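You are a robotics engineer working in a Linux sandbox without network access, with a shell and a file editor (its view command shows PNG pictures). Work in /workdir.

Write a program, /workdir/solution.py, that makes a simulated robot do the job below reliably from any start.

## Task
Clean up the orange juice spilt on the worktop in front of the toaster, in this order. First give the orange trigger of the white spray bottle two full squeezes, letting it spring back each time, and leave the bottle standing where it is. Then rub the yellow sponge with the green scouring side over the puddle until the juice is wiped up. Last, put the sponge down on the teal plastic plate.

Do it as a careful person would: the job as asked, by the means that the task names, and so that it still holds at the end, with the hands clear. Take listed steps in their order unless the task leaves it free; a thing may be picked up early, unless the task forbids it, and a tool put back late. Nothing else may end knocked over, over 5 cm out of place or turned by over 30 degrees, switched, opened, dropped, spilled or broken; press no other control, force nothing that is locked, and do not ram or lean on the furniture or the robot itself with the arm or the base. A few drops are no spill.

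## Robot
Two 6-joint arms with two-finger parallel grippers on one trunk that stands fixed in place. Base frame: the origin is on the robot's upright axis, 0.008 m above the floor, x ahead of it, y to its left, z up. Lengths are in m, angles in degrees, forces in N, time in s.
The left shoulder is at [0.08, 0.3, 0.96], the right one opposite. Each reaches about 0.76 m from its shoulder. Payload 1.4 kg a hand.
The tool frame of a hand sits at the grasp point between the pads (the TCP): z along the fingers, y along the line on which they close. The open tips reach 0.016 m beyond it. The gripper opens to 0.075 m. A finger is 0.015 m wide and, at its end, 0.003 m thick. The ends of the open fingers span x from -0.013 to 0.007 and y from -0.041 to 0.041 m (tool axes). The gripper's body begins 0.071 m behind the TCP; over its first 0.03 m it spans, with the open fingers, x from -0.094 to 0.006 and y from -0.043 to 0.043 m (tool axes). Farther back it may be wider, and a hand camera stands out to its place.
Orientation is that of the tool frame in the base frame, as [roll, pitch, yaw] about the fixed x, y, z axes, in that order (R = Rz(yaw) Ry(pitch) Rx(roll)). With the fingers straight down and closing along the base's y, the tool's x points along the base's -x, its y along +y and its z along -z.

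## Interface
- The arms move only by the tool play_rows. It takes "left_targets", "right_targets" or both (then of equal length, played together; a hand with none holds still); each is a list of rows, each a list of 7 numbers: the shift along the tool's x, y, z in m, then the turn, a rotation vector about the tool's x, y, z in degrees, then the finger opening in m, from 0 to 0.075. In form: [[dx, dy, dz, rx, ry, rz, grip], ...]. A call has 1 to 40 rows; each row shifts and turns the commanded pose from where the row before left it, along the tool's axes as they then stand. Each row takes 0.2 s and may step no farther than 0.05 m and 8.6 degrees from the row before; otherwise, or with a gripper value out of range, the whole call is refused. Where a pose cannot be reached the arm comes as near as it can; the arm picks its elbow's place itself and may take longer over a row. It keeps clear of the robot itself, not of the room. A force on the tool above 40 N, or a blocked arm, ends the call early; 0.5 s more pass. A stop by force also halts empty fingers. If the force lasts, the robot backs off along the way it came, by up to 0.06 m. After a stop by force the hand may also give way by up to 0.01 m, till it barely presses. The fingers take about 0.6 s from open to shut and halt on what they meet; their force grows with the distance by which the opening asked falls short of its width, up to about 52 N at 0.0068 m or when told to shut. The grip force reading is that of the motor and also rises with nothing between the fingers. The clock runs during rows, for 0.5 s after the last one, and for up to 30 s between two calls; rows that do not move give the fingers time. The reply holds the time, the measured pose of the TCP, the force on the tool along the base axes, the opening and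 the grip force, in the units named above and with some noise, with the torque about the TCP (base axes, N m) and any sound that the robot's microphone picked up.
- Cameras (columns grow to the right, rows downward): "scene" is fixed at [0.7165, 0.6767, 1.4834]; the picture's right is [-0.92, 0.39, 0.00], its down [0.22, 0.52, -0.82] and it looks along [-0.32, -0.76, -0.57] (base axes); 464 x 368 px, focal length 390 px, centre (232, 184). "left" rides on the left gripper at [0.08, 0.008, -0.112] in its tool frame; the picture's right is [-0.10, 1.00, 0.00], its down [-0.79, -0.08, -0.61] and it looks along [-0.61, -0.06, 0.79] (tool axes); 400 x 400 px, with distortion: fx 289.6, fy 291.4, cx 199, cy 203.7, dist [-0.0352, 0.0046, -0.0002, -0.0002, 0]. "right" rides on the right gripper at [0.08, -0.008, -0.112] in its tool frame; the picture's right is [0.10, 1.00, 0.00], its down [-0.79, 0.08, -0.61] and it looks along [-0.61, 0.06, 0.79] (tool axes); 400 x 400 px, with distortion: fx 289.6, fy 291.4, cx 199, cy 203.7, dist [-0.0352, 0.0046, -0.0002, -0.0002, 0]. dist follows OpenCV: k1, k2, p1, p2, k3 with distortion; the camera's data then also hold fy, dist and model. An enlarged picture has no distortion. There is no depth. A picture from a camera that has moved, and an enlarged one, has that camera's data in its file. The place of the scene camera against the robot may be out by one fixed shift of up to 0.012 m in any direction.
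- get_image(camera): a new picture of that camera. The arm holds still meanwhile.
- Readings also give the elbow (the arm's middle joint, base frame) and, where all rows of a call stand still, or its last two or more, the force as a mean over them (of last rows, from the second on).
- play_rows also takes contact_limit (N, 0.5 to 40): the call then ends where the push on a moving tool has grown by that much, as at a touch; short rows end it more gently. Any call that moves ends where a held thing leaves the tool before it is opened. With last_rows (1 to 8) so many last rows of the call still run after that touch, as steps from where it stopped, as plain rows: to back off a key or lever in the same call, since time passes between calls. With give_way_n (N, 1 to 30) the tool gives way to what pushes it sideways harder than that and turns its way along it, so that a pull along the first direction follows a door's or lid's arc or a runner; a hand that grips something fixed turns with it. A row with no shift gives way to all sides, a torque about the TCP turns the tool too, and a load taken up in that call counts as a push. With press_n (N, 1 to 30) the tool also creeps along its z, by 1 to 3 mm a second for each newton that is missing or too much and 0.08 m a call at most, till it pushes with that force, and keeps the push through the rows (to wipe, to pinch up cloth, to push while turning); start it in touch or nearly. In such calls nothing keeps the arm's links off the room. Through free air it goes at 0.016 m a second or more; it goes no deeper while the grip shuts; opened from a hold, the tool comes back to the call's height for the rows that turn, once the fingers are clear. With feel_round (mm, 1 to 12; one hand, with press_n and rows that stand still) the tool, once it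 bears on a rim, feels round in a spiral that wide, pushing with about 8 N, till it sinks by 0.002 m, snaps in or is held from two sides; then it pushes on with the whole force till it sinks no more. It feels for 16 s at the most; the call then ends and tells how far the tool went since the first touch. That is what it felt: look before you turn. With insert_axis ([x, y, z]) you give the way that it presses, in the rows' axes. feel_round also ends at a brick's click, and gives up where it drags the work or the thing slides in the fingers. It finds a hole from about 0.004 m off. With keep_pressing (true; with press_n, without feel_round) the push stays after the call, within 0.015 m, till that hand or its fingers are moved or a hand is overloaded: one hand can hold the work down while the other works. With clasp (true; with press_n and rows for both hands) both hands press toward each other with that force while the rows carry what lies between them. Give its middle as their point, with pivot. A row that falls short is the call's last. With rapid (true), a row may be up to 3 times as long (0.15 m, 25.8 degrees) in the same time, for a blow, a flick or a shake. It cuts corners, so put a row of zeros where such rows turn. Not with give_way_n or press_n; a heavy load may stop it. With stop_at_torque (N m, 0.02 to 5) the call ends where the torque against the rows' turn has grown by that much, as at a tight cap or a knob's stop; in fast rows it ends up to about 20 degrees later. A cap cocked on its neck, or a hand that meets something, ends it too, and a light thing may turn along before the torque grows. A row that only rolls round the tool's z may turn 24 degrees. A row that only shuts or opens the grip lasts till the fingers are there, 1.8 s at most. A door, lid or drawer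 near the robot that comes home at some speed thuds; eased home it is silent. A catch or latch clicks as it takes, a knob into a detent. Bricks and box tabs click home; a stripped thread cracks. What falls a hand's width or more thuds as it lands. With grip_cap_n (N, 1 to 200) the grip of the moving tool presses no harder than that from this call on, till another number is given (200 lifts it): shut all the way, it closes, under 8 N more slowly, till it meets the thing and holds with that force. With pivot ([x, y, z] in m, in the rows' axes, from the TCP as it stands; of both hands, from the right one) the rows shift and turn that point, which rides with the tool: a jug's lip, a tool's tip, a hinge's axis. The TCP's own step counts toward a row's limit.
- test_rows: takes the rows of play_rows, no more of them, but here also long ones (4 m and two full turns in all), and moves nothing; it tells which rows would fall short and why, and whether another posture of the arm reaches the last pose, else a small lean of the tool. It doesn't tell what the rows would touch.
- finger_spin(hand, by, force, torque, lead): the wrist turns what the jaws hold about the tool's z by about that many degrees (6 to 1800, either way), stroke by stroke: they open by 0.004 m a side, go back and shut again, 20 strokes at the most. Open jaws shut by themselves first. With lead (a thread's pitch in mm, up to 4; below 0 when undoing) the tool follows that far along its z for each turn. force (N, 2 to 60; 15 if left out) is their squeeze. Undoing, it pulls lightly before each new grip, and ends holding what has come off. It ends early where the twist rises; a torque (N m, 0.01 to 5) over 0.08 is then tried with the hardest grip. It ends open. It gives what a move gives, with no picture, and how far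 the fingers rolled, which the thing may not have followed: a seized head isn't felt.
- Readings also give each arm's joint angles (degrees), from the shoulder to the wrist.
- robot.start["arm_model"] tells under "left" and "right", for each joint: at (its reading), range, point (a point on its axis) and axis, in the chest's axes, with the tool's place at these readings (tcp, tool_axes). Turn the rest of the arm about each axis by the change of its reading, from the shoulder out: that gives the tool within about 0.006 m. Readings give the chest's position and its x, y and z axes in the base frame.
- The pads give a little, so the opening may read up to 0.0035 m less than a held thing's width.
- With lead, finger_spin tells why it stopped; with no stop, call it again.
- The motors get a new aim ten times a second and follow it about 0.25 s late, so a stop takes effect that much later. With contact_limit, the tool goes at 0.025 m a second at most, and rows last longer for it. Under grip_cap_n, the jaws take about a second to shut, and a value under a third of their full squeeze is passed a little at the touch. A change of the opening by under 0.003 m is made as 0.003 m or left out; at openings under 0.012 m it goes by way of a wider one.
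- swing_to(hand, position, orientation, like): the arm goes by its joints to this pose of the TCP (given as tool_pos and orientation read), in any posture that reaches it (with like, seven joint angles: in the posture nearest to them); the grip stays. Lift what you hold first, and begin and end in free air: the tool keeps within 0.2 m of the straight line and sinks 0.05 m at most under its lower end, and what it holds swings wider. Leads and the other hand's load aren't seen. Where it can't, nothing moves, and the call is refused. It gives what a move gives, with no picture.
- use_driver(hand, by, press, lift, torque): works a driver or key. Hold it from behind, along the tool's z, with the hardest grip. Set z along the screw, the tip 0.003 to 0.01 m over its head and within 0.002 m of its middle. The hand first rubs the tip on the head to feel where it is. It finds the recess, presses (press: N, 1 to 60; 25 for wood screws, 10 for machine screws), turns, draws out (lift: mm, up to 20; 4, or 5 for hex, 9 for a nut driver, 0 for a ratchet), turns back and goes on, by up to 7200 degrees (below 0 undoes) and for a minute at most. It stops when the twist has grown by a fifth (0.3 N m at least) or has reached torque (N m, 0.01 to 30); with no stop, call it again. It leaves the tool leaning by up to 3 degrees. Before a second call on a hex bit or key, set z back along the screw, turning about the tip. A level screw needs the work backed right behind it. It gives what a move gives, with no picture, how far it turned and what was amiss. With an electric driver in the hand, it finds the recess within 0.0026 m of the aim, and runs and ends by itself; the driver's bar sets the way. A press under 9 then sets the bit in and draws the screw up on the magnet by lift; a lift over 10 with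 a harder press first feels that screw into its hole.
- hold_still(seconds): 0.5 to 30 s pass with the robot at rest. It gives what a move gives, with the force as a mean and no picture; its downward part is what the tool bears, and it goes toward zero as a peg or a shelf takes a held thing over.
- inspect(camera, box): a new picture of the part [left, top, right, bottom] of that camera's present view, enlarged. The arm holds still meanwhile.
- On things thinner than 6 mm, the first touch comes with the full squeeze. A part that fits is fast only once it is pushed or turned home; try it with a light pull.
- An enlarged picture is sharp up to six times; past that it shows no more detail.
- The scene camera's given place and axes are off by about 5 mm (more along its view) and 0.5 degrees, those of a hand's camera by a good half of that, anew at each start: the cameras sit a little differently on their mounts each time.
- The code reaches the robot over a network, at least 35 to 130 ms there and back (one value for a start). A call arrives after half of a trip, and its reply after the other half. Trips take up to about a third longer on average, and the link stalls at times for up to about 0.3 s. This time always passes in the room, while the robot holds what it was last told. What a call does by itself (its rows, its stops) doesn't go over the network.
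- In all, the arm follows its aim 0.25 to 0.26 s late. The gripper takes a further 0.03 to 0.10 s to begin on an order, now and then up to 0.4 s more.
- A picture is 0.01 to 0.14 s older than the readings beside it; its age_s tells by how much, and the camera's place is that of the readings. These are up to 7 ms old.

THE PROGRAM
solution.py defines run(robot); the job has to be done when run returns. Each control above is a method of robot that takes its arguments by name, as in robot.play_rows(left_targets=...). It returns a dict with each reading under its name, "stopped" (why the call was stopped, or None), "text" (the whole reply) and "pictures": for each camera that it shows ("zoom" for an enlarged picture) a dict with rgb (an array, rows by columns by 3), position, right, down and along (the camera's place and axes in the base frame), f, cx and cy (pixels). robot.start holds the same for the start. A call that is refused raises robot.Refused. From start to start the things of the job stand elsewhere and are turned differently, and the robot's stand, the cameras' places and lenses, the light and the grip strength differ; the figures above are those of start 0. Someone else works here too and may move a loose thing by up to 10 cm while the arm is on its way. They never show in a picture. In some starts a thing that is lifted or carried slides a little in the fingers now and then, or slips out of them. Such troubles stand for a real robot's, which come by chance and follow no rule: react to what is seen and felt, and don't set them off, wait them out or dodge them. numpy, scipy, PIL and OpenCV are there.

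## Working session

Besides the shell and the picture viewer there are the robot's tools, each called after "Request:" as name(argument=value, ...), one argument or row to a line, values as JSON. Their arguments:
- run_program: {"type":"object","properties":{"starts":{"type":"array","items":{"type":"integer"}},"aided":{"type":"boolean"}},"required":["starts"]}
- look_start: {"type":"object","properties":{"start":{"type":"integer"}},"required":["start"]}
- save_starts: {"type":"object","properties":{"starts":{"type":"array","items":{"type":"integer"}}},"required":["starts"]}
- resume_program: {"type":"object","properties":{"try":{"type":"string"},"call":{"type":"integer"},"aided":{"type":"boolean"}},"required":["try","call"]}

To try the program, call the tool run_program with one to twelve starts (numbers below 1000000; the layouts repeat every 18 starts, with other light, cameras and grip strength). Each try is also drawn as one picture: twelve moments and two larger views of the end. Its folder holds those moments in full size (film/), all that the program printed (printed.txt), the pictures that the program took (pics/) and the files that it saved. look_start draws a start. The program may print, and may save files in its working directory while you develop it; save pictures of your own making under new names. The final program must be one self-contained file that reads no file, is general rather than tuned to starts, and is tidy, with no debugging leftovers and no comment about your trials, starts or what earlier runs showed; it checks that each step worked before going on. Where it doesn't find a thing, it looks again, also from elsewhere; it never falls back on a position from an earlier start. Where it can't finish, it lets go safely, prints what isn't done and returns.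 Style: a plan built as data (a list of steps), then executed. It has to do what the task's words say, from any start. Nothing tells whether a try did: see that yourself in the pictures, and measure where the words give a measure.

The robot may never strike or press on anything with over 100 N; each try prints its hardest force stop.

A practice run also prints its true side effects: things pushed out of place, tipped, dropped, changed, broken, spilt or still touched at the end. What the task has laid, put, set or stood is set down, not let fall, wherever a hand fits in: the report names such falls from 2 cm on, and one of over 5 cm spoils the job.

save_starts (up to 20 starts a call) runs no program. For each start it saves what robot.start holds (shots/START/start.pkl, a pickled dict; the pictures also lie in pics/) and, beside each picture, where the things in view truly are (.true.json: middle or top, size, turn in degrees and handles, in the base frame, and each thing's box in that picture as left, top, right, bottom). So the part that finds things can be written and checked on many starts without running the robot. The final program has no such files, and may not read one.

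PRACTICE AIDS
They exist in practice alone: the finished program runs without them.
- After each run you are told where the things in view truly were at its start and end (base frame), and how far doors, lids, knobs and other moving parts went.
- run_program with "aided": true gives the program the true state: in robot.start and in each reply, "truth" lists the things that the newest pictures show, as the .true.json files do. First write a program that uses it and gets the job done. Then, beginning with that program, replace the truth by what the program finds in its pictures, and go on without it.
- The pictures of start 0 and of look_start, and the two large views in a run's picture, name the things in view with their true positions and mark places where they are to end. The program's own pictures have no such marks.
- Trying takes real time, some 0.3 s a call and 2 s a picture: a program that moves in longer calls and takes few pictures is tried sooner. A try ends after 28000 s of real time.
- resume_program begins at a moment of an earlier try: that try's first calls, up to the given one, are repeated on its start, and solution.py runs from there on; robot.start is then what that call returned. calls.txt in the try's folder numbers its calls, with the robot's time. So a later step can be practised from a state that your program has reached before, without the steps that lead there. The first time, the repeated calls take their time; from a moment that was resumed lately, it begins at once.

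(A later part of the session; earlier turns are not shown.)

```bash
cd /workdir/dev; cat parts/d_job.py | head -420
```

```text
# ---------------------------------------------------------------- poses of the hands

TRIGGER_GRIP = np.array([0.0155, 0.0, -0.013])      # between neck and trigger, from the collar's foot
TRIGGER_TOLERANCE = np.array([0.003, 0.0025, 0.003])
PULLED = (0.036, 0.053)                             # finger openings with the trigger pulled home
STAND_OFF, CLOSE_BY = 0.1, 0.035                    # from how far the hand looks at the head on its way in
FINGERTIP = np.array([0.0056, 0.0, 0.0155])
SPONGE_GRIP = 0.043
MARGIN = np.array([0.035, 0.04, 0.0])               # wiped round the juice: along the arm, and across
CARRY, PRESS = 0.055, 0.02                          # how far the sponge is lifted, and aimed into the worktop
ON_PLATE = 0.04                                     # how far the sponge may end from the plate's middle


def trigger_pose(head, arm, side, back):
    """Fingers that come from a side of the head and are that far back from closing on it.

    Far back they are swung round a little towards the arm's own direction, which spares the wrist.
    """
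    side += 0.25 * wrap(arm.bearing(head.place) - head.heading - side) * (back / STAND_OFF) ** 2
    axes = head.axes @ hand_axes(side, -8)
    return head.place + head.axes @ (TRIGGER_GRIP - towards(side) * back) - axes[:, 2] * 0.008, axes


def trigger_slack(head, arm, side, doubt=0.0):
    """Degrees that an arm has to spare on its way to the trigger, which may be that much nearer or farther."""
    heads = [head._replace(place=head.place + towards(arm.bearing(head.place)) * shift) for shift in (-doubt, doubt)]
    return min(arm.kinematics.slack(*trigger_pose(head, arm, side, back))
               for head, back in product(heads, (STAND_OFF, STAND_OFF / 2, 0)))


def holding_pose(middle, heading, dip):
    """Fingers that hold the sponge across its width."""
    return middle - towards(heading) * 0.012 + UP * 0.008, hand_axes(heading, dip)


def touching_pose(spot, heading, dip):
    axes = hand_axes(heading, dip)
    return spot - axes @ FINGERTIP, axes


def raised(pose, up, back=0.0):
    place, axes = pose
    return place + UP * up - towards(heading_of(axes[:, 2])) * back, axes


def through(stations, speed):
    return [pose for a, b in zip(stations, stations[1:]) for pose in straight(a, b, speed)]


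def lies_flat(sponge):
    return abs(sponge.axes[2, 2]) > 0.8


# ---------------------------------------------------------------- the job

class Job:
    """What is known of the worktop, and what the steps of the plan do and check."""

    def __init__(self, robot):
        self.robot = robot
        self.troubles = Failed, robot.Refused, ValueError, cv2.error
        self.arms = self.wiper, self.watcher = Arm(robot, "left"), Arm(robot, "right")
        self.sprayer = self.watcher
        self.camera = View(robot.start["pictures"]["scene"])
        self.worktop = USUAL_WORKTOP
        self.head = self.plate = self.sponge = None
        self.puddle = self.juice = None         # points of all the juice, and of what is left
        self.lookout = self.watched = None      # from where the free hand sees the puddle, and how
        self.side = None                        # the side of the head from which the fingers come
        self.fell_short = Counter()             # how often an arm could not get to the trigger from a side
        self.dip = self.level = None            # how the sponge is held, and its middle's height on the worktop
        self.offset = np.zeros(3)               # from where the scene camera shows a thing to where the hand finds it
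        self.in_sight = self.sprung_back = False
        self.squeezes = self.wipes = 0
        for arm in self.arms:
            back = arm.place - towards(arm.bearing(arm.place)) * 0.02
            arm.way_out = at_height(back, max(back[2], self.worktop + 0.05)), arm.axes

    # ------------------------------------------------------------ getting about

    def clearance(self, middles, radii):
        """The least gap between balls and the bottle or the plate."""
        obstacles = (self.head, BOTTLE_RADIUS, BOTTLE_HEIGHT), (self.plate, PLATE_RADIUS + 0.02, PLATE_HEIGHT)
        gaps = [np.maximum(flat_distance(middles, thing.place) - radius, middles[:, 2] - self.worktop - top) - radii
                for thing, radius, top in obstacles if thing]
        return np.min(gaps, initial=1.0)

    def possible(self, arm, poses):
        return arm.reaches(poses, 3) and all(self.clearance(*hand_balls(*pose)) > 0.005 for pose in poses)

    def covered(self, arm, pose, points):
        """Share of the points that an arm in this pose hides from the scene camera."""
        middles, radii = arm.balls(*pose)
        rays, offsets = points - self.camera.origin, middles - self.camera.origin
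        shares = np.clip(offsets @ rays.T / (rays ** 2).sum(axis=1), 0, 1)
        gaps = np.linalg.norm(offsets[:, None] - shares[..., None] * rays, axis=2) - radii[:, None]
        return np.clip(1 - gaps.min(axis=0) / 0.04, 0, 1).mean()

    def rest_pose(self, arm, bearing):
        return at_height(arm.base + towards(bearing) * 0.25, self.worktop + 0.19), hand_axes(bearing, 45)

    def travel(self, arm, end):
        """Go through free air: directly if that way is clear, else with the hand drawn in."""
        start = arm.aim, arm.aim_axes
        way = arm.arc(start, end)
        gaps = [self.clearance(*hand_balls(*pose)) for pose in [start] + way]
        if min(gaps) < min(0.05, gaps[0], gaps[-1]) - 0.002:
            first, last = (self.rest_pose(arm, arm.bearing(place + axes @ arm.kinematics.wrist))
                           for place, axes in (start, end))
            way = arm.arc(start, first) + arm.arc(first, last) + arm.arc(last, end)
        if not arm.follow(way) and np.linalg.norm(arm.place - end[0]) > 0.03:
            raise Failed(f"the {arm.side} arm was held up on its way")

    def withdraw(self, arm):
        """Let go and get clear."""
        if arm is self.wiper and self.holds_sponge():
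            arm.move(at_height(arm.aim, self.level), speed=0.04)
        if arm.opening < OPEN:
            arm.grip(OPEN)
        if arm.way_out:
            arm.move(*arm.way_out, speed=0.08)
            arm.way_out = None

    def park(self, arm):
        """Let go, and rest where the arm hides the least from the scene camera."""
        self.withdraw(arm)
        middle = self.camera.on_level(self.camera.centre, self.worktop)
        places = [middle] + [thing.place for thing in (self.head, self.plate, self.sponge) if thing]
        points = np.vstack([place + ring(radius, 0, 8) for place in places for radius in (0.04, 0.1)])
        poses = [self.rest_pose(arm, np.copysign(bearing, arm.base[1])) for bearing in range(0, 91, 15)]
        pose = min(poses, key=lambda pose: round(self.covered(arm, pose, points), 2))
        if np.linalg.norm(pose[0] - arm.aim) > 0.03:
            self.travel(arm, pose)

    def park_both(self):
        for arm in self.arms:
            self.park(arm)

    def hands_clear(self):
        return all(arm.width > OPEN - 0.005 and arm.place[2] > self.worktop + 0.1
                   and self.clearance(*hand_balls(arm.place, arm.axes)) > 0.02 for arm in self.arms)

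    # ------------------------------------------------------------ looking

    def scene(self):
        return SceneView(self.robot, self.arms)

    def views(self):
        """Pictures from one place after another: the scene camera's, then those of the free hands."""
        yield self.scene()
        for bearing, arm in product((-20, 10, -50, 40), self.arms):
            if arm.opening == OPEN:
                self.withdraw(arm)
                self.travel(arm, self.rest_pose(arm, bearing * np.sign(arm.base[1])))
                yield self.scene()
                yield HandView(arm)

    def search(self, name, find, *known):
        for view in self.views():
            found = find(view, self.worktop, *known)
            if found is not None:
                return found
        raise Failed(f"the {name} is nowhere to be seen")

    def survey(self):
        """Find the things, and the worktop's height from the size at which the plate shows."""
        self.plate = self.search("plate", find_plate)
        self.park_both()
        self.plate = self.search("plate", find_plate)
        self.worktop = self.plate.place[2]
        self.head = self.search("spray bottle", find_head)
        self.juice = self.puddle = self.search("juice", find_puddle, self.head)
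        self.wiper, self.watcher = sorted(self.arms, key=lambda arm: flat_distance(arm.base, self.plate.place))

    def surveyed(self):
        return self.puddle is not None

    def stains(self, place):
        """Points of each orange stain round a place, as the camera of the free hand shows them."""
        self.travel(self.watcher, self.lookout)
        view = HandView(self.watcher).enlarged(place, 0.1)
        return [view.on_level(np.argwhere(stain)[:, ::-1], self.worktop)
                for _, stain in patches(view, juice_mask(view), self.worktop, 1e-5, 0.01)]

    def watch_juice(self):
        """Note where the free hand's camera shows the puddle, so that it can tell later what is left."""
        middle = self.puddle.mean(axis=0)
        for veer in (0, -15, 15):
            self.lookout = self.rest_pose(self.watcher, self.watcher.bearing(middle) + veer)
            near = [stain for stain in self.stains(middle) if flat_distance(stain.mean(axis=0), middle) < 0.14]
            self.watched = max(near, key=len, default=None)
            if self.juice_in_sight():
                break

    def juice_in_sight(self):
        return self.watched is not None and np.ptp(self.watched, axis=0).max() > 0.6 * np.ptp(self.puddle, axis=0).max()

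    # ------------------------------------------------------------ the spray bottle

    def by_head(self, back):
        return trigger_pose(self.head, self.sprayer, self.side, back)

    def look_at_head(self, leeway=0.015):
        """Find the head with the hand's camera, and see whether the trigger is at rest and in reach."""
        self.in_sight = False
        view = HandView(self.sprayer)
        head = fit_head(view, self.head.place, [turn(UP * self.head.heading)])
        if head is None or flat_distance(head.place, self.head.place) > leeway:
            raise Failed("the spray head is not where it was seen")
        tip = view.silhouette(head.posed(TRIGGER[1:])) & ~view.hidden
        self.head, self.sprung_back = head, view.coloured("orange")[tip].sum() > 0.5 * tip.sum()
        if not self.sprayer.reaches([self.by_head(0), self.by_head(CLOSE_BY)]):
            self.fell_short[self.sprayer, self.side] += 1
            raise Failed(f"the trigger is out of the {self.sprayer.side} arm's reach")
        self.in_sight = True

    def reach_head(self):
        """Come from the side, with the arm that can do so best."""
        def ease(way):
            slack = trigger_slack(self.head, *way) + min(trigger_slack(self.head, *way, doubt=0.035), 10)
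            return min(slack, 25) - 10 * flat_distance(way[0].base, self.head.place) - 25 * self.fell_short[way]

        self.park(self.sprayer)
        self.head = self.search("spray bottle", find_head)
        ways = [way for way in product(self.arms, (-90, 90)) if way[0].reaches([trigger_pose(self.head, *way, STAND_OFF)])]
        if not ways:
            raise Failed("the trigger is out of reach")
        self.sprayer, self.side = max(ways, key=ease)
        self.travel(self.sprayer, self.by_head(STAND_OFF))
        self.look_at_head(leeway=0.06)
        self.sprayer.way_out = self.by_head(STAND_OFF)
        self.sprayer.home_in(lambda: self.by_head(CLOSE_BY), self.look_at_head, (0.005, 0.003, 0.007))

    def head_in_sight(self):
        return self.in_sight

    def line_up(self):
        self.sprayer.home_in(lambda: self.by_head(0), self.look_at_head, TRIGGER_TOLERANCE)

    def trigger_ready(self):
        return self.sprung_back and self.sprayer.is_at(self.by_head(0), TRIGGER_TOLERANCE + 0.001)

    def squeeze(self):
        """Close the fingers on trigger and neck till they stall, and open them again."""
        arm, clicks = self.sprayer, self.sprayer.clicks
        self.sprung_back = False
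        arm.grip(PULLED[0] - 0.006, grip_cap_n=38)
        self.squeezes += PULLED[0] < arm.width < PULLED[1] and (arm.clicks > clicks or arm.squeeze > 20)
        arm.grip(OPEN)

    def leave_bottle(self):
        self.park(self.sprayer)
        self.head = self.search("spray bottle", find_head)

    def bottle_stands(self):
        return abs(self.head.place[2] - self.worktop - COLLAR_FOOT) < 0.05 and self.head.axes[2, 2] > 0.95

    # ------------------------------------------------------------ picking up the sponge

    def steepest_dip(self):
        """The steepest hold in which the sponge still gets to the puddle's far side and the plate."""
        arm = self.wiper
        far_side = self.puddle[flat_distance(self.puddle, arm.base).argmax()]
        places = [at_height(far_side - towards(arm.bearing(far_side)) * 0.015, self.worktop + 0.015),
                  at_height(self.plate.place, self.worktop + 0.015 + CARRY)]
        return next((dip for dip in range(54, 42, -2)
                     if arm.reaches([holding_pose(place, arm.bearing(place), dip) for place in places], 3)), 42)

    def lengthwise(self, sponge):
        bearing = self.wiper.bearing(sponge.place)
        return bearing + wrap(sponge.heading - bearing, 180)

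    def dip_for(self, sponge, steepest):
        """The dip of fingers that can take and lift the sponge; None if there is none."""
        for dip in range(steepest, 41, -2) if lies_flat(sponge) else ():
            pose = holding_pose(at_height(sponge.place, self.worktop + 0.015), self.lengthwise(sponge), dip)
            if self.possible(self.wiper, [pose, raised(pose, 0.04)]):
                return dip
        return None

    def can_touch(self, poses):
        """Like possible, for fingertips on the sponge, which may pass closely over the plate."""
        return self.wiper.reaches(poses, 3) and self.possible(self.wiper, [raised(pose, 0.02) for pose in poses])

    def fingertips_on(self, spot, heading):
        """The steepest fingers that can touch a spot from above; None if there are none."""
        poses = (touching_pose(spot, heading, dip) for dip in range(51, 29, -3))
        return next((pose for pose in poses if self.can_touch([pose])), None)

    def has_room(self, place, now):
        """Whether the sponge can be slid from where it is now to a place, clear of things and of the edge."""
        across = np.cross(UP, unit(self.plate.place - self.puddle.mean(axis=0)))
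        outward = -across * np.sign(across @ self.plate.place)
        overhang = [(point - self.plate.place) @ outward for point in (place, now)]
        gaps = [self.clearance(at_height(point, self.worktop)[None], 0.045) for point in (place, now)]
        return overhang[0] <= max(0.04, overhang[1]) and gaps[0] >= min(0, gaps[1])

    def slide_for(self, sponge, steepest):
        """Poses in which two fingertips press on the sponge, pull it, and turn it till it can be taken."""
        bearing = self.wiper.bearing(sponge.place)
        top = sponge.place + UP * (np.abs(sponge.axes[2]) @ SPONGE_SIZE) / 2
        if lies_flat(sponge):
            slides = sorted(product((0, 0.04, 0.08, 0.12, 0.16), range(-90, 91, 30), range(-75, 76, 15)),
                            key=lambda slide: 500 * slide[0] + 0.1 * abs(slide[1]) + abs(slide[2]))
        else:
            veer = wrap(heading_of(sponge.axes[:, 2]) - bearing, 180)
            slides = [(0.05, veer, 0), (0.05, veer + 180, 0)]
        for pull, veer, twist in slides:
            away = towards(bearing + veer)
            outcomes = [Seen(sponge.place - away * pull * share, turn(UP * twist * share) @ sponge.axes, sponge.match)
                        for share in (0.65, 1.0)]
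            if lies_flat(sponge) and not all(self.dip_for(outcome, steepest) for outcome in outcomes):
                continue
            if not all(self.has_room(outcome.place, sponge.place) for outcome in outcomes):
                continue
            trail = away * (0.012 if pull and lies_flat(sponge) else 0.0)
            for heading in bearing - twist * np.array([0.5, 0.25, 0.75, 0, 1]):
                stations = [self.fingertips_on(top + trail, heading),
                            self.fingertips_on(top + trail - away * pull, heading),
                            self.fingertips_on(top + turn(UP * twist) @ trail - away * pull, heading + twist)]
                if all(stations) and self.can_touch(through(stations, 0.1)):
                    return stations
        raise Failed("the sponge is out of reach")

    def look_at_sponge(self, leeway=0.02):
        """Find the sponge with the hand's camera; any lean that it seems to have is the hand's own."""
        arm = self.wiper
        sponge = find_sponge(HandView(arm), self.worktop, LEVEL_LIES)
        if not sponge or flat_distance(sponge.place, self.sponge.place) > leeway:
            raise Failed("the sponge is not where it was seen")
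        tips = arm.place + arm.axes @ FINGERTIP
        righting = turn(np.degrees(np.cross(sponge.axes @ sponge.axes[2].round(), UP)))
        self.sponge = sponge._replace(place=tips + righting @ (sponge.place - tips), axes=righting @ sponge.axes)

    def slide(self, stations):
        """The soft wrist lets pressing fingers creep outward, so they are aimed that much short."""
        arm, planned = self.wiper, self.sponge.place
        arm.way_out = arm.aim, arm.aim_axes
        arm.settle(*raised(stations[0], 0.03, 0.025), tolerance=0.005, speed=0.1)
        self.look_at_sponge()
        stations = [(place + self.sponge.place - planned, axes) for place, axes in stations]
        arm.grip(0.04)
        arm.settle(*raised(stations[0], 0.01), tolerance=0.003)
        pressed = [raised(station, -0.018, 0.008) for station in stations]
        arm.follow(through([(arm.aim, arm.aim_axes), *pressed, raised(stations[-1], 0.02)], 0.04))
        arm.grip(OPEN)

    def take(self, dip):
        """The open fingers are little wider than the sponge, so they are lined up just over it."""
        arm = self.wiper

        def hold():
            return holding_pose(self.sponge.place, self.lengthwise(self.sponge), dip)

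        arm.way_out = arm.aim, arm.aim_axes
        arm.home_in(lambda: raised(hold(), 0.042, 0.015), self.look_at_sponge, 0.012)
        arm.home_in(lambda: raised(hold(), 0.028), self.look_at_sponge, (0.005, 0.0016, 0.005))
        arm.way_out = raised(hold(), 0.07, 0.035)
        arm.settle(*raised(hold(), -0.001), tolerance=(0.0035, 0.002, 0.0035))
        if not arm.is_at(hold(), 0.008):
            raise Failed("the fingers did not get down beside the sponge")
        arm.grip(SPONGE_GRIP)
        self.dip, self.level = dip, self.sponge.place[2] + arm.place[2] - hold()[0][2]
        if self.holds_sponge():
            arm.settle(*raised((arm.place, arm.axes), 0.025), tries=1)

    def nudge(self):
        """With shut fingers, push the sponge from the plate's rim to whichever side it is more on."""
        arm, distance = self.wiper, flat_distance(self.sponge.place, self.plate.place)
        outward = unit(at_height(self.sponge.place - self.plate.place, 0))
        first, last = (distance + 0.07, 0.04) if distance < PLATE_RADIUS else (distance - 0.07, PLATE_RADIUS + 0.05)
        spots = [self.plate.place + self.offset + outward * radius + UP * (PLATE_HEIGHT + lift)
                 for radius, lift in ((first, 0.015), (PLATE_RADIUS, 0.012), (last, 0))]
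        stations = [self.fingertips_on(spot, arm.bearing(spot)) for spot in spots]
        if not all(stations):
            raise Failed("the sponge lies on the plate's rim, out of reach")
        self.travel(arm, raised(stations[0], 0.06, 0.04))
        arm.grip(0.015)
        arm.settle(*stations[0], tolerance=0.003)
        arm.follow(through([(arm.aim, arm.aim_axes), *stations[1:], raised(stations[-1], 0.07, 0.04)], 0.04))

    def locate_sponge(self):
        """Find the sponge and the plate; a sponge that has landed on the plate's rim is pushed off that."""
        for nudges_left in (2, 1, 0):
            self.park(self.wiper)
            self.plate = self.search("plate", find_plate)
            self.sponge = self.search("sponge", find_sponge, ALL_LIES)
            on_rim = ON_PLATE < flat_distance(self.sponge.place, self.plate.place) < PLATE_RADIUS + 0.035
            if not (on_rim and nudges_left):
                break
            self.nudge()

    def pick_up(self):
        """Take the sponge; where it lies too far away or askew for that, slide it first."""
        arm = self.wiper
        self.locate_sponge()
        steepest, place = self.steepest_dip(), self.sponge.place
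        if flat_distance(place, self.plate.place) < PLATE_RADIUS:
            raise Failed("the sponge cannot be taken off the plate")
        for slides in range(5):
            bearing, reach = arm.bearing(place), min(flat_distance(place, arm.base) - 0.07, 0.58)
            viewpoint = at_height(arm.base + towards(bearing) * reach, self.worktop + 0.12)
            self.travel(arm, (viewpoint, hand_axes(bearing, 46)))
            self.look_at_sponge(leeway=0.25)
            if slides == 0 and flat_distance(self.sponge.place, place) < 0.04:
                self.offset = self.sponge.place - place
            if dip := self.dip_for(self.sponge, steepest):
                return self.take(dip)
            self.slide(self.slide_for(self.sponge, steepest))
            place = arm.place
        raise Failed("the sponge does not come to lie where it can be taken")

    def holds_sponge(self):
        return self.wiper.opening == SPONGE_GRIP and self.wiper.squeeze > 2.0

    # ------------------------------------------------------------ wiping

    def sponge_over(self, place, lift):
        return holding_pose(at_height(place, self.level + lift), self.wiper.bearing(place), self.dip)
```

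```bash
cd /workdir/dev; sed -n '420,600p' parts/d_job.py; cat dbg.py only_spray.py; cat q15.py
```

```text
    def nearest_possible(self, place, lift, refuge):
        """The sponge over a place, or as little as need be from there towards a refuge."""
        for share in np.linspace(0, 1, 21):
            pose = self.sponge_over(place + (refuge - place) * share, max(lift, 0))
            if self.possible(self.wiper, [pose]):
                return raised(pose, min(lift, 0))
        raise Failed("the sponge cannot be brought where it has to go")

    def carry(self, stations, speed):
        """Take the sponge through poses. After a stop, go straight to the last one if it is still held."""
        arm = self.wiper
        for way in (stations, stations[-1:], stations[-1:]):
            arrived = arm.follow(through([(arm.aim, arm.aim_axes), *way], speed))
            arm.way_out = raised((at_height(arm.aim, self.level), arm.aim_axes), 0.09, 0.04)
            if not self.holds_sponge():
                raise Slipped("the sponge slipped out of the fingers")
            if arrived or arm.is_at(stations[-1], 0.012):
                return
        raise Failed("the arm was held up with the sponge")

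    def ferry(self, place, lift=CARRY):
        """Lift the sponge where it is and, once the readings show that it is up, take it over a place."""
        arm = self.wiper
        lifted, across = (self.nearest_possible(spot, lift, arm.base) for spot in (arm.aim, place))
        for _ in range(3):
            self.carry([lifted], 0.1)
            if arm.place[2] > lifted[0][2] - 0.018:
                return self.carry([across], 0.1)
            arm.aim = arm.place
        raise Failed("the sponge does not come up")

    def wipe(self):
        """Rub to and fro over the juice and a margin round it, wider each time, then look what is left."""
        self.head = find_head(self.scene(), self.worktop) or self.head
        middle = self.juice.mean(axis=0)
        frame = turn(UP * self.wiper.bearing(middle))
        refuge = middle - frame[:, 0] * 0.06
        extent = np.abs((self.juice - middle) @ frame).max(axis=0)
        along, across, _ = np.maximum(extent + MARGIN - SPONGE_SIZE / 2, 0.025)
        corners = [middle + self.offset + frame @ [lane * along, side * (across + 0.008 * self.wipes), 0]
                   for lane, side in ((-1, 1), (-1, -1), (0, -1), (0, 1), (1, 1), (1, -1))]
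        strokes = [self.nearest_possible(corner, -PRESS, refuge) for corner in corners + corners[-2::-1]]
        self.ferry(corners[0])
        self.carry(strokes * 2, 0.07)
        self.level = max(self.level, self.wiper.place[2])       # the sponge may have slid down in the fingers
        self.wipes += 1
        self.look_for_juice()

    def look_for_juice(self):
        """Take the sponge aside, and see with the free hand what is left of the puddle."""
        middle, was = self.puddle.mean(axis=0), self.watched.mean(axis=0)
        self.ferry(middle + unit(self.plate.place - middle) * 0.16)
        extent = flat_distance(self.watched, was).max() + 0.015
        left = [stain for stain in self.stains(was) if flat_distance(stain.mean(axis=0), was) < extent]
        self.juice = np.vstack([np.zeros((0, 3))] + left) + middle - was

    def wiped_up(self):
        return len(self.juice) == 0

    # ------------------------------------------------------------ putting the sponge away

    def cross_rim(self):
        """Take the sponge over the plate's rim, higher if the plate has moved; gives the lift that it took."""
        self.plate = find_plate(self.scene(), self.worktop) or self.plate
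        for lift in CARRY + np.array([0, 0.02, 0.035]):
            was = self.plate.place
            self.ferry(was + unit(at_height(self.wiper.aim - was, 0)) * PLATE_RADIUS, lift)
            self.plate = find_plate(self.scene(), self.worktop) or self.plate
            if flat_distance(self.plate.place, was) < 0.012:
                break
        return lift

    def lower_onto_plate(self):
        arm, lift = self.wiper, self.cross_rim()
        for _ in range(3):
            aimed = self.plate.place
            self.ferry(aimed, lift)
            self.plate = find_plate(HandView(arm), self.level - SPONGE_SIZE[2] / 2) or self.search("plate", find_plate)
            if flat_distance(self.plate.place, aimed) < 0.02:
                break
        above = self.nearest_possible(self.plate.place, CARRY, arm.base)
        self.carry([above, raised(above, -CARRY - 0.006, 0.005)], 0.04)

    def put_on_plate(self):
        """Set the sponge down and look where it lies; one that has slipped may be on the plate, too."""
        with suppress(Slipped):
            self.lower_onto_plate()
        self.wiper.grip(OPEN)
        self.locate_sponge()

    def sponge_on_plate(self):
        return flat_distance(self.sponge.place, self.plate.place) < ON_PLATE and lies_flat(self.sponge)

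    def give_up(self):
        """Free the hands and take them clear; a sponge that is still held goes on the plate."""
        with suppress(*self.troubles):
            if self.holds_sponge():
                self.put_on_plate()
        for arm in self.arms:
            with suppress(*self.troubles):
                self.park(arm)


# ---------------------------------------------------------------- the plan

Step = namedtuple("Step", "goal act check tries needs", defaults=[3, None])

BY_THE_HEAD = Step("bring a hand to the spray head", Job.reach_head, Job.head_in_sight, 5)
AT_TRIGGER = Step("put the fingers round the trigger", Job.line_up, Job.trigger_ready, 4, needs=BY_THE_HEAD)
SPRING_BACK = Step("let the trigger spring back", Job.line_up, lambda job: job.sprung_back, needs=BY_THE_HEAD)
SPONGE_IN_HAND = Step("pick up the sponge", Job.pick_up, Job.holds_sponge, 5)
PLAN = [
    Step("raise the hands out of the way", Job.park_both, Job.hands_clear),
    Step("find the plate, the spray bottle and the juice", Job.survey, Job.surveyed, 2),
    BY_THE_HEAD,
    AT_TRIGGER,
    Step("give the trigger its first squeeze", Job.squeeze, lambda job: job.squeezes >= 1, needs=AT_TRIGGER),
    SPRING_BACK,
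    Step("give the trigger its second squeeze", Job.squeeze, lambda job: job.squeezes >= 2, needs=AT_TRIGGER),
    SPRING_BACK,
    Step("leave the bottle standing", Job.leave_bottle, Job.bottle_stands),
    Step("get the juice into a hand camera's view", Job.watch_juice, Job.juice_in_sight, 2),
    SPONGE_IN_HAND,
    Step("wipe up the juice", Job.wipe, Job.wiped_up, 6, needs=SPONGE_IN_HAND),
    Step("put the sponge down on the plate", Job.put_on_plate, Job.sponge_on_plate, 5, needs=SPONGE_IN_HAND),
    Step("take the hands clear", Job.park_both, Job.hands_clear),
]


def execute(step, job):
    """Try a step till its check holds; what it needs is done again if that has come undone."""
    for _ in range(step.tries):
        if step.needs and not step.needs.check(job):
            execute(step.needs, job)
        try:
            step.act(job)
            if step.check(job):
                return
            trouble = "its check did not hold"
        except job.troubles as error:
            trouble = str(error)
        print(f"{step.goal}: {trouble}")
    raise Failed(f"could not {step.goal}")


def run(robot):
    job = Job(robot)
    for number, step in enumerate(PLAN):
        try:
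            execute(step, job)
        except Failed as error:
            job.give_up()
            print(f"Stopped: {error}. Not done:", "; ".join(left.goal for left in PLAN[number:]))
            return
    print("Done: sprayed twice, wiped up the juice and put the sponge on the plate.")


import pickle as _pk, time as _tm
np.set_printoptions(suppress=True,linewidth=220,precision=4)
class Spy:
    def __init__(s,r): s._r=r; s.start=r.start; s.Refused=r.Refused; s.log=[('start',{},r.start)]; s.txt=[]
    def __getattr__(s,n):
        def f(**k):
            r=getattr(s._r,n)(**k); s.log.append((n,k,r))
            if n=='play_rows':
                sd='left' if 'left_targets' in k else 'right'
                ex=[l for l in r['text'].split('\n') if not l.startswith(('time','left_','right_','chest')) and 'joints allow' not in l]
                s.say(f"#{len(s.log)-1} t={r['time']} {sd[0]} n={len(k[sd+'_targets'])}",r[sd+'_tool_pos'],'F',r[sd+'_force'],'w',r[sd+'_gripper_width'],r[sd+'_grasp_force'],'q',[round(x) for x in r[sd+'_joint angles']],{a:b for a,b in k.items() if 'targets' not in a} or '',r['stopped'] or '',ex or '')
            else: s.say(f"#{len(s.log)-1}",n,*k.values())
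            return r
        return f
    def say(s,*a): s.txt.append(' '.join(str(x) for x in a))
    def close(s):
        open('trace.txt','w').write('\n'.join(s.txt)+'\n'); _pk.dump(s.log,open('log.pkl','wb'))
def thing(r,name):
    return next((t for t in r.get('truth') or [] if t['name'].endswith(name)),None)
_fit=fit_shape
def fit_shape(view,shape,masks,guess,ors,*a):
    global GOOD_MATCH
    g=GOOD_MATCH; GOOD_MATCH=-1; t0=_tm.process_time(); f=_fit(view,shape,masks,guess,ors,*a); GOOD_MATCH=g
    nm={'orange':'spray bottle','teal':'plate'}.get(next(iter(shape.parts)),'sponge'); t=thing(_spy.log[-1][2],nm) or {}
    ex=''
    if f and nm=='spray bottle' and isinstance(view,HandView):
        a=_job.sprayer; ex='pad '+str((f.axes.T@(a.place+a.axes[:,2]*.008-f.place)*1e3).round(1))
    if f: say('   > fit',nm,type(view).__name__[0],f.place,'yaw',round(f.heading,1),'up',f.axes[:,2].round(2),'m',round(f.match,2),ex,f'{_tm.process_time()-t0:.1f}s','|',t.get('centre',''),t.get('yaw',''),t.get('tilt',''))
    else: say('   > fit',nm,None)
    return f if f and f.match>g else None
_ex=execute
def execute(step,job):
    global _job
    _job=job; say('==',step.goal); return _ex(step,job)
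_print=print
def print(*a): _print(*a); say('!!',*a)
_run=run
def run(robot):
    global say,_spy
    _spy=spy=Spy(robot); say=spy.say
    try: _run(spy)
    finally: spy.close()
_js=Job.stains
def _js2(self,e):
    r=_js(self,e); say('   > stains',[(len(x),x.mean(0)[:2].round(3).tolist(),np.ptp(x,axis=0)[:2].round(3).tolist()) for x in r[:4]],'expected',e); return r
Job.stains=_js2
_ls=Job.look_at_sponge
def _ls2(self,*a,**k):
    _ls(self,*a,**k); a=self.wiper; say('     tips',(turn(UP*self.lengthwise(self.sponge)).T@(a.place+a.axes@FINGERTIP-self.sponge.place)*1e3).round(1),self.sponge.place)
Job.look_at_sponge=_ls2
PLAN[9:]=[]
import re,glob,sys,numpy as np
v=lambda s:np.array([float(x) for x in s.replace(',',' ').split()])
for run in sorted(sum((glob.glob(f'/workdir/runs/{p}*/trace.txt') for p in sys.argv[1:]),[])):
    T=open(run).read().split('\n'); out=[]; pend=None; last=None
    for l in T:
        m=re.search(r'fit spray bottle H \[(.*?)\] yaw (\S+).*pad \[(.*?)\]',l)
        if m:
            cur=(v(m[1]),float(m[2]),v(m[3]))
            if pend: out.append(f'{pend} dyaw {cur[1]-last[1]:+.1f} d {np.linalg.norm((cur[0]-last[0])[:2])*1e3:.0f}'); pend=None
            last=cur
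        m=re.match(r'#\d+ t=\S+ (.) n=\d+ \[(.*?)\] F \[(.*?)\] w (\S+) (\S+).*grip_cap',l)
        if m and last: pend=f"{m[1]} pad {last[2][0]:.0f},{last[2][1]:+.1f},{last[2][2]:.1f} w {float(m[4])*1e3:.1f} f {m[5]} {'c' if 'click' in l else '-'}{'S' if 'stopped' in l else ' '}"
    if out: print(run[14:-10].ljust(16),' | '.join(out))
```

```bash
cd /workdir/dev; cat parts/c_vision.py
```

```text
# ---------------------------------------------------------------- pictures

def grown(mask, pixels):
    size = 2 * int(round(pixels)) + 1
    disc = cv2.getStructuringElement(cv2.MORPH_ELLIPSE, (size, size))
    return cv2.dilate(mask.astype(np.uint8), disc) > 0


def closed(mask, pixels):
    return ~grown(~grown(mask, pixels), pixels)


def opened(mask, pixels):
    square = np.ones((pixels, pixels), bool)
    return binary_opening(mask, square)


def joined(mask, seeds):
    """Those connected parts of a mask that hold a seed."""
    labels = cv2.connectedComponents(mask.astype(np.uint8))[1]
    return np.isin(labels, labels[mask & seeds])


def peak(values, pixels):
    return cv2.dilate(values, np.ones((2 * pixels + 1,) * 2, np.uint8))


def blobs(mask):
    """(area, middle, mask) of each connected part, the largest first."""
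    count, labels, stats, middles = cv2.connectedComponentsWithStats(mask.astype(np.uint8))
    areas = stats[:, cv2.CC_STAT_AREA]
    order = sorted(range(1, count), key=lambda i: -areas[i])[:40]
    return [(areas[i], middles[i], labels == i) for i in order if areas[i] >= 6]


class View:
    """A picture without distortion and colour cast, and the camera that took it."""

    def __init__(self, picture, cast=None):
        rgb, self.f = picture["rgb"], picture["f"]
        self.centre = np.array([picture["cx"], picture["cy"]])
        self.origin = np.array(picture["position"], float)
        self.axes = np.column_stack([picture["right"], picture["down"], picture["along"]])
        if "dist" in picture:
            ideal, real = (np.array([[self.f, 0, self.centre[0]], [0, fy, self.centre[1]], [0, 0, 1]])
                           for fy in (self.f, picture.get("fy", self.f)))
            rgb = cv2.undistort(rgb, real, np.array(picture["dist"], float), None, ideal)
        smooth = cv2.GaussianBlur(rgb.astype(np.float32), (0, 0), 0.9)
        self.logs = np.log(smooth + 8)
        self.light = smooth.mean(axis=2)
        red, blue = (self.logs[..., channel] - self.logs[..., 1] for channel in (0, 2))
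        if cast is None:
            plain = (self.light >= np.median(self.light)) & (np.hypot(red, blue) < 0.3)
            cast = (np.median(red[plain]), np.median(blue[plain])) if plain.any() else (0, 0)
        self.cast, self.red, self.blue = cast, red - cast[0], blue - cast[1]
        self.hidden = np.ones(self.light.shape, bool)
        self.hidden[2:-2, 2:-2] = False

    def depth(self, points):
        return (points - self.origin) @ self.axes[:, 2]

    def project(self, points):
        local = (points - self.origin) @ self.axes
        return self.centre + self.f * local[..., :2] / np.maximum(local[..., 2:], 0.005)

    def ray(self, pixels):
        return (pixels - self.centre) / self.f @ self.axes[:, :2].T + self.axes[:, 2]

    def on_level(self, pixels, height):
        rays = self.ray(np.asarray(pixels, float))
        return self.origin + rays * (height - self.origin[2]) / rays[..., 2:]

    def scale(self, point):
        """Pixels per metre at a point."""
        return self.f / max(self.depth(point), 0.02)

    def box(self, point, radius):
        """The part of the picture that shows all within a radius of a point."""
        size = np.array(self.light.shape[::-1])
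        half = np.clip(radius * self.scale(point) * size / size[1], size / 12, size / 2)
        middle = np.clip(self.project(point), half, size - half)
        return [int(edge) for edge in (*(middle - half), *(middle + half))]

    def silhouette(self, parts):
        """Mask of convex parts, each given by its corner points."""
        mask = np.zeros(self.light.shape, np.uint8)
        for part in parts:
            pixels = np.clip(self.project(part), -5000, 5000).round().astype(np.int32)
            cv2.fillConvexPoly(mask, cv2.convexHull(pixels), 1)
        return mask > 0

    def behind(self, middles, radii, point):
        """Mask of those balls that are nearer than a point."""
        mask = np.zeros(self.light.shape, np.uint8)
        for middle, radius in zip(middles, radii):
            if 0.05 < self.depth(middle) < self.depth(point):
                cv2.circle(mask, self.project(middle).astype(int).tolist(), int(radius * self.scale(middle)), 1, -1)
        return mask > 0

    def coloured(self, colour):
        """Mask of a colour, with its rim where the colour has half its strength."""
        red, blue = self.red, self.blue
        r, g, b = (np.exp(self.logs[..., 1] + tint) for tint in (red, 0, blue))
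        teal = (red < -0.2) & (blue > 0.36 * red) & (blue < 0.2) & (self.light > 50)
        greenish = (red < -0.1) & (blue < -0.15 * red) & (blue > 3.5 * red)
        paleness = self.light / np.median(self.light[teal]) if teal.sum() > 300 else 0.55
        green = greenish & (blue < (0.85 * paleness - 0.12) * red)
        if colour == "orange":
            sure, strength = (red > 0.2) & (red - blue > 0.42) & (red > 0.55 * peak(red, 12)), r - (g + b) / 2
        elif colour == "yellow":
            sure, strength = (red >= -0.2) & (blue < -0.22) & (red < -0.5 * blue), np.minimum(r, g) - b
        elif colour == "teal":
            sure, strength = (teal | greenish & (red < -0.2)) & ~green, g - r
        elif colour == "green":
            sure, strength = joined(opened(green, 3), (red < -0.17) & (blue < -0.17)), g - np.maximum(r, b)
        elif colour == "dark green":
            sure, strength = opened(green & (paleness < 0.53), 7), (g - np.maximum(r, b)) * green
        elif colour == "lit green":
            sure, strength = opened(green & (paleness > 0.25), 7), (g - np.maximum(r, b)) * green
        else:
            sure, strength = joined(opened(greenish, 3), (red < -0.17) & (red + blue < -0.34)), g - r
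        sure = opened(sure, 2)
        rim = grown(sure, 2) & (strength > 0.47 * peak(strength * sure, 4))
        return closed(rim | ~grown(~sure, 4), 1) & ~self.hidden

    def outline(self, mask, count=150):
        """Evenly spread points of a mask's rim, without those where something hides it."""
        rims = cv2.findContours(mask.astype(np.uint8), cv2.RETR_EXTERNAL, cv2.CHAIN_APPROX_NONE)[0]
        points = np.vstack([np.zeros((0, 2), int)] + [rim[:, 0] for rim in rims])
        points = points[~grown(self.hidden, 3)[points[:, 1], points[:, 0]]]
        return points[::max(1, len(points) // count)].astype(float)


# ---------------------------------------------------------------- shapes of the things

def ring(radius, height, count=32):
    return np.array([towards(360 * i / count) * radius + UP * height for i in range(count)])


def drum(radius, low, high):
    return np.vstack([ring(radius, low), ring(radius, high)])


def prism(profile, half_width):
    return np.array([[x, y, z] for x, z in profile for y in (-half_width, half_width)])


def sponge_layer(low, high, rounding=0.008):
    half = SPONGE_SIZE[:2] / 2 - rounding
    return np.vstack([ring(rounding, z, 12) + [sx * half[0], sy * half[1], 0]
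                      for sx, sy, z in product((-1, 1), (-1, 1), (low, high))])


def head_covers(eye):
    """The head's white parts in front of its orange ones, as seen from eye."""
    flank = [(-0.018, 0.029), (0.012, 0.030), (0.045, 0.0395), (0.045, 0.06), (-0.018, 0.058)]
    covers = [np.array([[x, np.copysign(0.011, eye[1]), z] for x, z in flank])]
    if eye[2] < 0:
        covers.append(NECK)
    elif eye[2] > 0.06:
        covers += [HEAD_TOP, HEAD_TAIL] if eye[0] < 0 else [HEAD_TOP]
    return covers


Shape = namedtuple("Shape", "parts covers", defaults=[lambda eye: []])
# The spray head's origin lies in the foot of its collar, with x along the nozzle.
TRIGGER = [prism([(0.0407, 0.0112), (0.0472, 0.0112), *end], 0.007)
           for end in ([(0.033, 0.035), (0.040, 0.0365)], [(0.040, -0.0084), (0.0447, -0.0084)])]
NOZZLE = prism(product((0.045, 0.058), (0.0422, 0.0575)), 0.0077)
NECK = drum(0.0138, -0.03, 0.0015)
HEAD_TOP = prism([(-0.018, 0.058), (0.045, 0.06)], 0.011)
HEAD_TAIL = prism([(-0.018, 0.029), (-0.018, 0.058), (-0.031, 0.054), (-0.04, 0.021), (-0.034, 0.018)], 0.011)
SPRAY_HEAD = Shape({"orange": [drum(0.0165, 0, 0.0165), drum(0.0108, 0.015, 0.0283), NOZZLE, *TRIGGER]}, head_covers)
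SPONGE = Shape({"green": [sponge_layer(0.0093, 0.0148)], "all": [sponge_layer(-0.0148, 0.0148)]})
PLATE = Shape({"teal": [np.vstack([ring(PLATE_RADIUS, PLATE_HEIGHT, 48), ring(0.065, 0.002)])]})


class Seen(namedtuple("Seen", "place axes match")):
    """The pose of a thing, and how well its shape matched the picture (0 to 1)."""

    @property
    def heading(self):
        return heading_of(self.axes[:, 0])

    def posed(self, parts):
        return [part @ self.axes.T + self.place for part in parts]

    def covers(self, shape, view):
        return self.posed(shape.covers(self.axes.T @ (view.origin - self.place)))


def rim_distance(view, points, parts):
    """Signed distance, in pixels, of picture points from the silhouette of convex parts."""
    nearest = np.full(len(points), np.inf)
    for part in parts:
        pixels = view.project(part)
        hull = pixels[cv2.convexHull(pixels.astype(np.float32), returnPoints=False)[:, 0]]
        edges = np.roll(hull, -1, axis=0) - hull
        normals = edges[:, ::-1] * [1, -1] / (np.linalg.norm(edges, axis=1, keepdims=True) + 1e-12)
        nearest = np.minimum(nearest, (points @ normals.T - (hull * normals).sum(axis=1)).max(axis=1))
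    return nearest + 0.5


def fit_shape(view, shape, masks, guess, orientations, lean=0):
    """Pose in which a shape's outlines match those of the masks; None if there is none.

    The view's doubt tells how far the guess may be off in height, and the orientations in tilt;
    lean adds to the latter. The fewer orientations there are, the more their headings are trusted.
    """
    outlines = {colour: view.outline(mask) for colour, mask in masks.items()}
    if min(len(points) for points in outlines.values()) < 15:
        return None
    tolerance = 1.0 + 0.0005 * view.scale(guess)
    first = next(iter(shape.parts))

    def posed(x, axes):
        return Seen(guess + x[:3] / 1000, turn([x[3], x[4], 0]) @ turn(UP * x[5]) @ axes, 0.0)

    def misfit(x, axes):
        seen = posed(x, axes)
        covers = seen.covers(shape, view)
        return np.concatenate([np.maximum(rim_distance(view, outlines[colour], seen.posed(parts)),
                                          1 - rim_distance(view, outlines[colour], covers))
                               for colour, parts in shape.parts.items()]) / tolerance

    def residuals(x, axes, softness):
        errors = misfit(x, axes) / softness
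        return np.r_[0.5 * np.sign(errors) * np.sqrt(np.log1p(errors ** 2)),
                     x[2] / 1000 / view.doubt[0], x[3:5] / (view.doubt[1] + lean), x[5] / (4 * len(orientations) ** 2)]

    def solve(x, axes, softness, rounds):
        return least_squares(residuals, x, args=(axes, softness), method="lm", max_nfev=rounds), axes

    def rough_fit(axes):
        drawn = view.project(np.mean([part.mean(axis=0) for part in shape.parts[first]], axis=0) @ axes.T + guess)
        shift = (view.ray(outlines[first].mean(axis=0)) - view.ray(drawn)) * view.depth(guess)
        return solve(np.r_[shift * 1000, 0, 0, 0], axes, 5, 100)

    rough = sorted(map(rough_fit, orientations), key=lambda entry: entry[0].cost)[:3]
    rough.append(solve(np.zeros(6), orientations[0], 3, 100))
    fit, axes = min((solve(fit.x, axes, 1, 300) for fit, axes in rough), key=lambda entry: entry[0].cost)
    seen = posed(fit.x, axes)
    drawn = view.silhouette(seen.posed(shape.parts[first])) & ~view.silhouette(seen.covers(shape, view)) & ~view.hidden
    filled = masks[first][drawn].mean() if drawn.any() else 0.0
    match = min(filled, np.mean(np.abs(misfit(fit.x, axes)) < 1.5))
    return seen._replace(match=match) if match > GOOD_MATCH else None


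# ---------------------------------------------------------------- cameras

def take_picture(robot, camera, box):
    if box is None:
        return robot.get_image(camera=camera)["pictures"][camera]
    return robot.inspect(camera=camera, box=box)["pictures"]["zoom"]


class SceneView(View):
    """A new picture of the fixed camera."""

    doubt = (0.01, 0.5)

    def __init__(self, robot, arms, box=None, cast=None):
        super().__init__(take_picture(robot, "scene", box), cast)
        self.robot, self.arms = robot, arms

    def enlarged(self, point, radius):
        """A new, enlarged picture round a point, with the arms in front of it marked as hidden."""
        view = SceneView(self.robot, self.arms, self.box(point, radius), self.cast)
        for arm in self.arms:
            view.hidden |= view.behind(*arm.balls(arm.place, arm.axes), point)
        return view


FINGER_OUTLINE = np.array([[-0.0439, 0.038, -0.036], [-0.0055, 0.038, 0.0154], [0.0056, 0.038, 0.0155],
                           [0.0056, 0.0402, 0.0155], [0.0082, 0.0438, -0.0148], [0.0095, 0.0486, -0.031]])
FINGER_ROOT = np.array([[-0.09, 0.038, -0.071], [0.013, 0.038, -0.071], [0.013, 0.066, -0.071]])
PALM = np.array(list(product((-0.094, 0.015), (-0.12, 0.12), (-0.062, -0.1))))
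MOUNT_SHIFTS = np.array(list(product(np.arange(-7, 7.1, 0.5), np.arange(-7, 7.1, 0.5), range(-11, 12)))) / 1000


class HandView(View):
    """A new picture of a hand's camera, whose place is set right by the open fingers in it."""

    doubt = (0.03, 2.5)

    def __init__(self, arm, box=None, cast=None):
        super().__init__(take_picture(arm.robot, arm.side, box), cast)
        self.arm = arm

        def fingers(points):
            return [(points - [0, (OPEN - arm.width) / 2, 0]) * [1, side, 1] @ arm.axes.T + arm.place
                    for side in (-1, 1)]

        if box is None and arm.width > OPEN - 0.001:
            votes = sum(self.edge_votes(start, end) for finger in fingers(FINGER_OUTLINE)
                        for start, end in zip(finger, finger[1:]))
            arm.mount_votes = votes if arm.mount_votes is None else arm.mount_votes + votes
        if arm.mount_votes is not None:
            self.origin = self.origin - self.axes @ MOUNT_SHIFTS[np.argsort(arm.mount_votes)[-8:]].mean(axis=0)
        gripper = (fingers(FINGER_OUTLINE[:5]) + fingers(np.vstack([FINGER_OUTLINE[[0, 4, 5]], FINGER_ROOT]))
                   + [PALM @ arm.axes.T + arm.place])
        self.hidden |= grown(self.silhouette(gripper), 2)

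    def edge_votes(self, start, end):
        """Contrast across a straight edge, for each shift that the camera may have on its mount."""
        edge = self.project(end) - self.project(start)
        count = int(min(np.linalg.norm(edge), 25)) + 1
        points = start + (end - start) * (np.arange(count)[:, None] + 0.5) / count
        pixels = self.project(points + (MOUNT_SHIFTS @ self.axes.T)[:, None])
        sides = [cv2.remap(self.logs, (pixels + side * unit([-edge[1], edge[0]])).astype(np.float32), None,
                           cv2.INTER_LINEAR) for side in (-1, 1)]
        return np.sqrt(np.linalg.norm(sides[0] - sides[1], axis=-1)).sum(axis=1)

    def enlarged(self, point, radius):
        if radius * self.scale(point) > 105:
            return self
        return HandView(self.arm, self.box(point, radius), self.cast)


# ---------------------------------------------------------------- finding things

GOOD_MATCH = 0.62
# How the sponge may lie, and how far it may lean from that.
LEVEL_LIES = [(turn([*tilt, 0]), 0) for tilt in ((0, 0), (90, 0), (-90, 0), (180, 0), (0, 90), (0, -90))]
ALL_LIES = LEVEL_LIES + [(turn([roll, 0, 0]), 15) for roll in (25, -25)]


def patches(view, mask, height, least, most):
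    """(place, mask) of the blobs that, at this height, would be of that area and near the robot."""
    found = []
    for area, middle, blob in blobs(mask):
        place = view.on_level(middle, height)
        near = view.depth(place) > 0 and 0.25 < np.hypot(*place[:2]) < 0.95
        if near and least < area / view.scale(place) ** 2 < most:
            found.append((place, blob))
    return found


def fit_head(view, guess, orientations):
    scale, mask = view.scale(guess), np.zeros_like(view.hidden)
    for area, middle, blob in blobs(closed(view.coloured("orange"), 0.002 * scale)):
        near = np.linalg.norm(middle - view.project(guess + UP * 0.025)) < 0.085 * scale
        if near and 2e-5 < area / scale ** 2 < 3e-3:
            mask |= blob
    mask = joined(mask, view.red > 0.6 * (view.red * mask).max())
    return fit_shape(view, SPRAY_HEAD, {"orange": mask}, guess, orientations)


def find_head(view, worktop):
    """The bottle's spray head; orange over a white neck and an orange label is tried first."""
    orange = view.coloured("orange")

    def likeness(guess):
        label, neck, head = (view.silhouette([drum(*size) + at_height(guess, worktop)])
                             for size in ((0.035, 0.03, 0.1), (0.02, 0.13, 0.17), (0.05, 0.2, 0.26)))
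        areas = [orange[part].sum() / view.scale(guess) ** 2 for part in (label, head)]
        whiteness = (view.light * ~orange)[neck].sum() / (neck.sum() + 1)
        return whiteness ** 4 * np.clip(areas, [2e-4, 0], [1e-3, 3e-4]).prod()

    guesses = [at_height(place, worktop + COLLAR_FOOT)
               for height, least, most in ((COLLAR_FOOT + 0.02, 5e-4, 0.01), (0.05, 2e-3, 0.03))
               for place, _ in patches(view, grown(orange, 4), worktop + height, least, most)]
    for guess in sorted(guesses, key=likeness, reverse=True)[:5]:
        seen = fit_head(view.enlarged(guess + UP * 0.025, 0.09), guess, [turn(UP * yaw) for yaw in range(0, 360, 30)])
        if seen:
            return seen
    return None


def find_plate(view, worktop):
    for place, _ in patches(view, view.coloured("teal"), worktop + 0.01, 0.001, 0.06)[:2]:
        near = view.enlarged(place, 0.16)
        for guess, teal in patches(near, near.coloured("teal"), worktop + 0.01, 0.001, 0.06)[:1]:
            near.hidden |= grown(closed(near.coloured("green") | near.coloured("yellow"), 4), 1)
            seen = fit_shape(near, PLATE, {"teal": teal}, at_height(guess, worktop), [np.eye(3)])
            if seen:
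                return seen
    return None


def sponge_patches(view, worktop):
    """(place, masks) of green patches with the yellow beside them.

    Daylight makes the green look teal, and shade makes the plate look green, so several masks are tried.
    """
    yellow = view.coloured("yellow")
    for colour in ("green or teal", "green", "dark green", "lit green"):
        for place, green in patches(view, view.coloured(colour), worktop + 0.025, 1e-4, 0.016)[:2]:
            scale = view.scale(place)
            beside = cv2.distanceTransform((~green).astype(np.uint8), cv2.DIST_L2, 3) < 0.07 * scale
            whole = joined(closed(green | yellow & beside, 1 + 0.002 * scale) & ~view.hidden, green)
            if colour != "green or teal" or (whole & yellow).sum() > 0.03 * whole.sum():
                yield place, {"all": whole, "green": green}


def find_sponge(view, worktop, lies):
    """The sponge in one of these lies; it is taken to lean only where that matches clearly better."""
    for place, _ in sponge_patches(view, worktop):
        near, fits = view.enlarged(place, 0.1), []
        for (lie, lean), (guess, masks) in product(lies, sponge_patches(near, worktop)):
            middle = near.on_level(near.project(guess), worktop + np.abs(lie[2]) @ SPONGE_SIZE / 2)
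            if seen := fit_shape(near, SPONGE, masks, middle, [turn(UP * yaw) @ lie for yaw in (0, 45, 90, 135)], lean):
                fits.append((seen.match - 0.005 * lean, seen))
                if fits[-1][0] > 0.88:
                    break
        if fits:
            return max(fits, key=lambda entry: entry[0])[1]
    return None


def juice_mask(view):
    """Where a picture of the worktop is more orange than most of it, apart from the sponge's yellow."""
    red, blue = (tint - np.median(tint[~view.hidden]) for tint in (view.red, view.blue))
    sponge = grown(opened((red - blue > 0.7) & (red < -0.45 * blue), 3), 6)
    return opened((red - blue > 0.15) & (red > 0.045) & (red > -0.3 * blue) & ~sponge & ~view.hidden, 3)


def find_puddle(view, worktop, head):
    """Points of the juice: an orange patch, apart from the bottle, with plain worktop all round it."""
    bottle = view.silhouette([drum(BOTTLE_RADIUS, 0, BOTTLE_HEIGHT) + head.place - UP * COLLAR_FOOT])
    tint, candidates = view.red - view.blue, []
    for place, blob in patches(view, (tint > 0.29) & (view.red > 0.13) & ~bottle & ~view.hidden, worktop, 2e-4, 0.03):
        around = grown(blob, 0.03 * view.scale(place)) & ~grown(blob, 0.01 * view.scale(place))
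        light = np.median(view.light[blob])
        plain = (tint < np.median(tint[blob]) - 0.2) & (view.light > 0.65 * light) & (view.light < 2 * light)
        if plain[around].mean() > 0.6:
            candidates.append((plain[around].mean() * np.sqrt(blob.sum()) / view.scale(place), blob))
    if not candidates:
        return None
    return view.on_level(np.argwhere(max(candidates, key=lambda entry: entry[0])[1])[:, ::-1], worktop)
```

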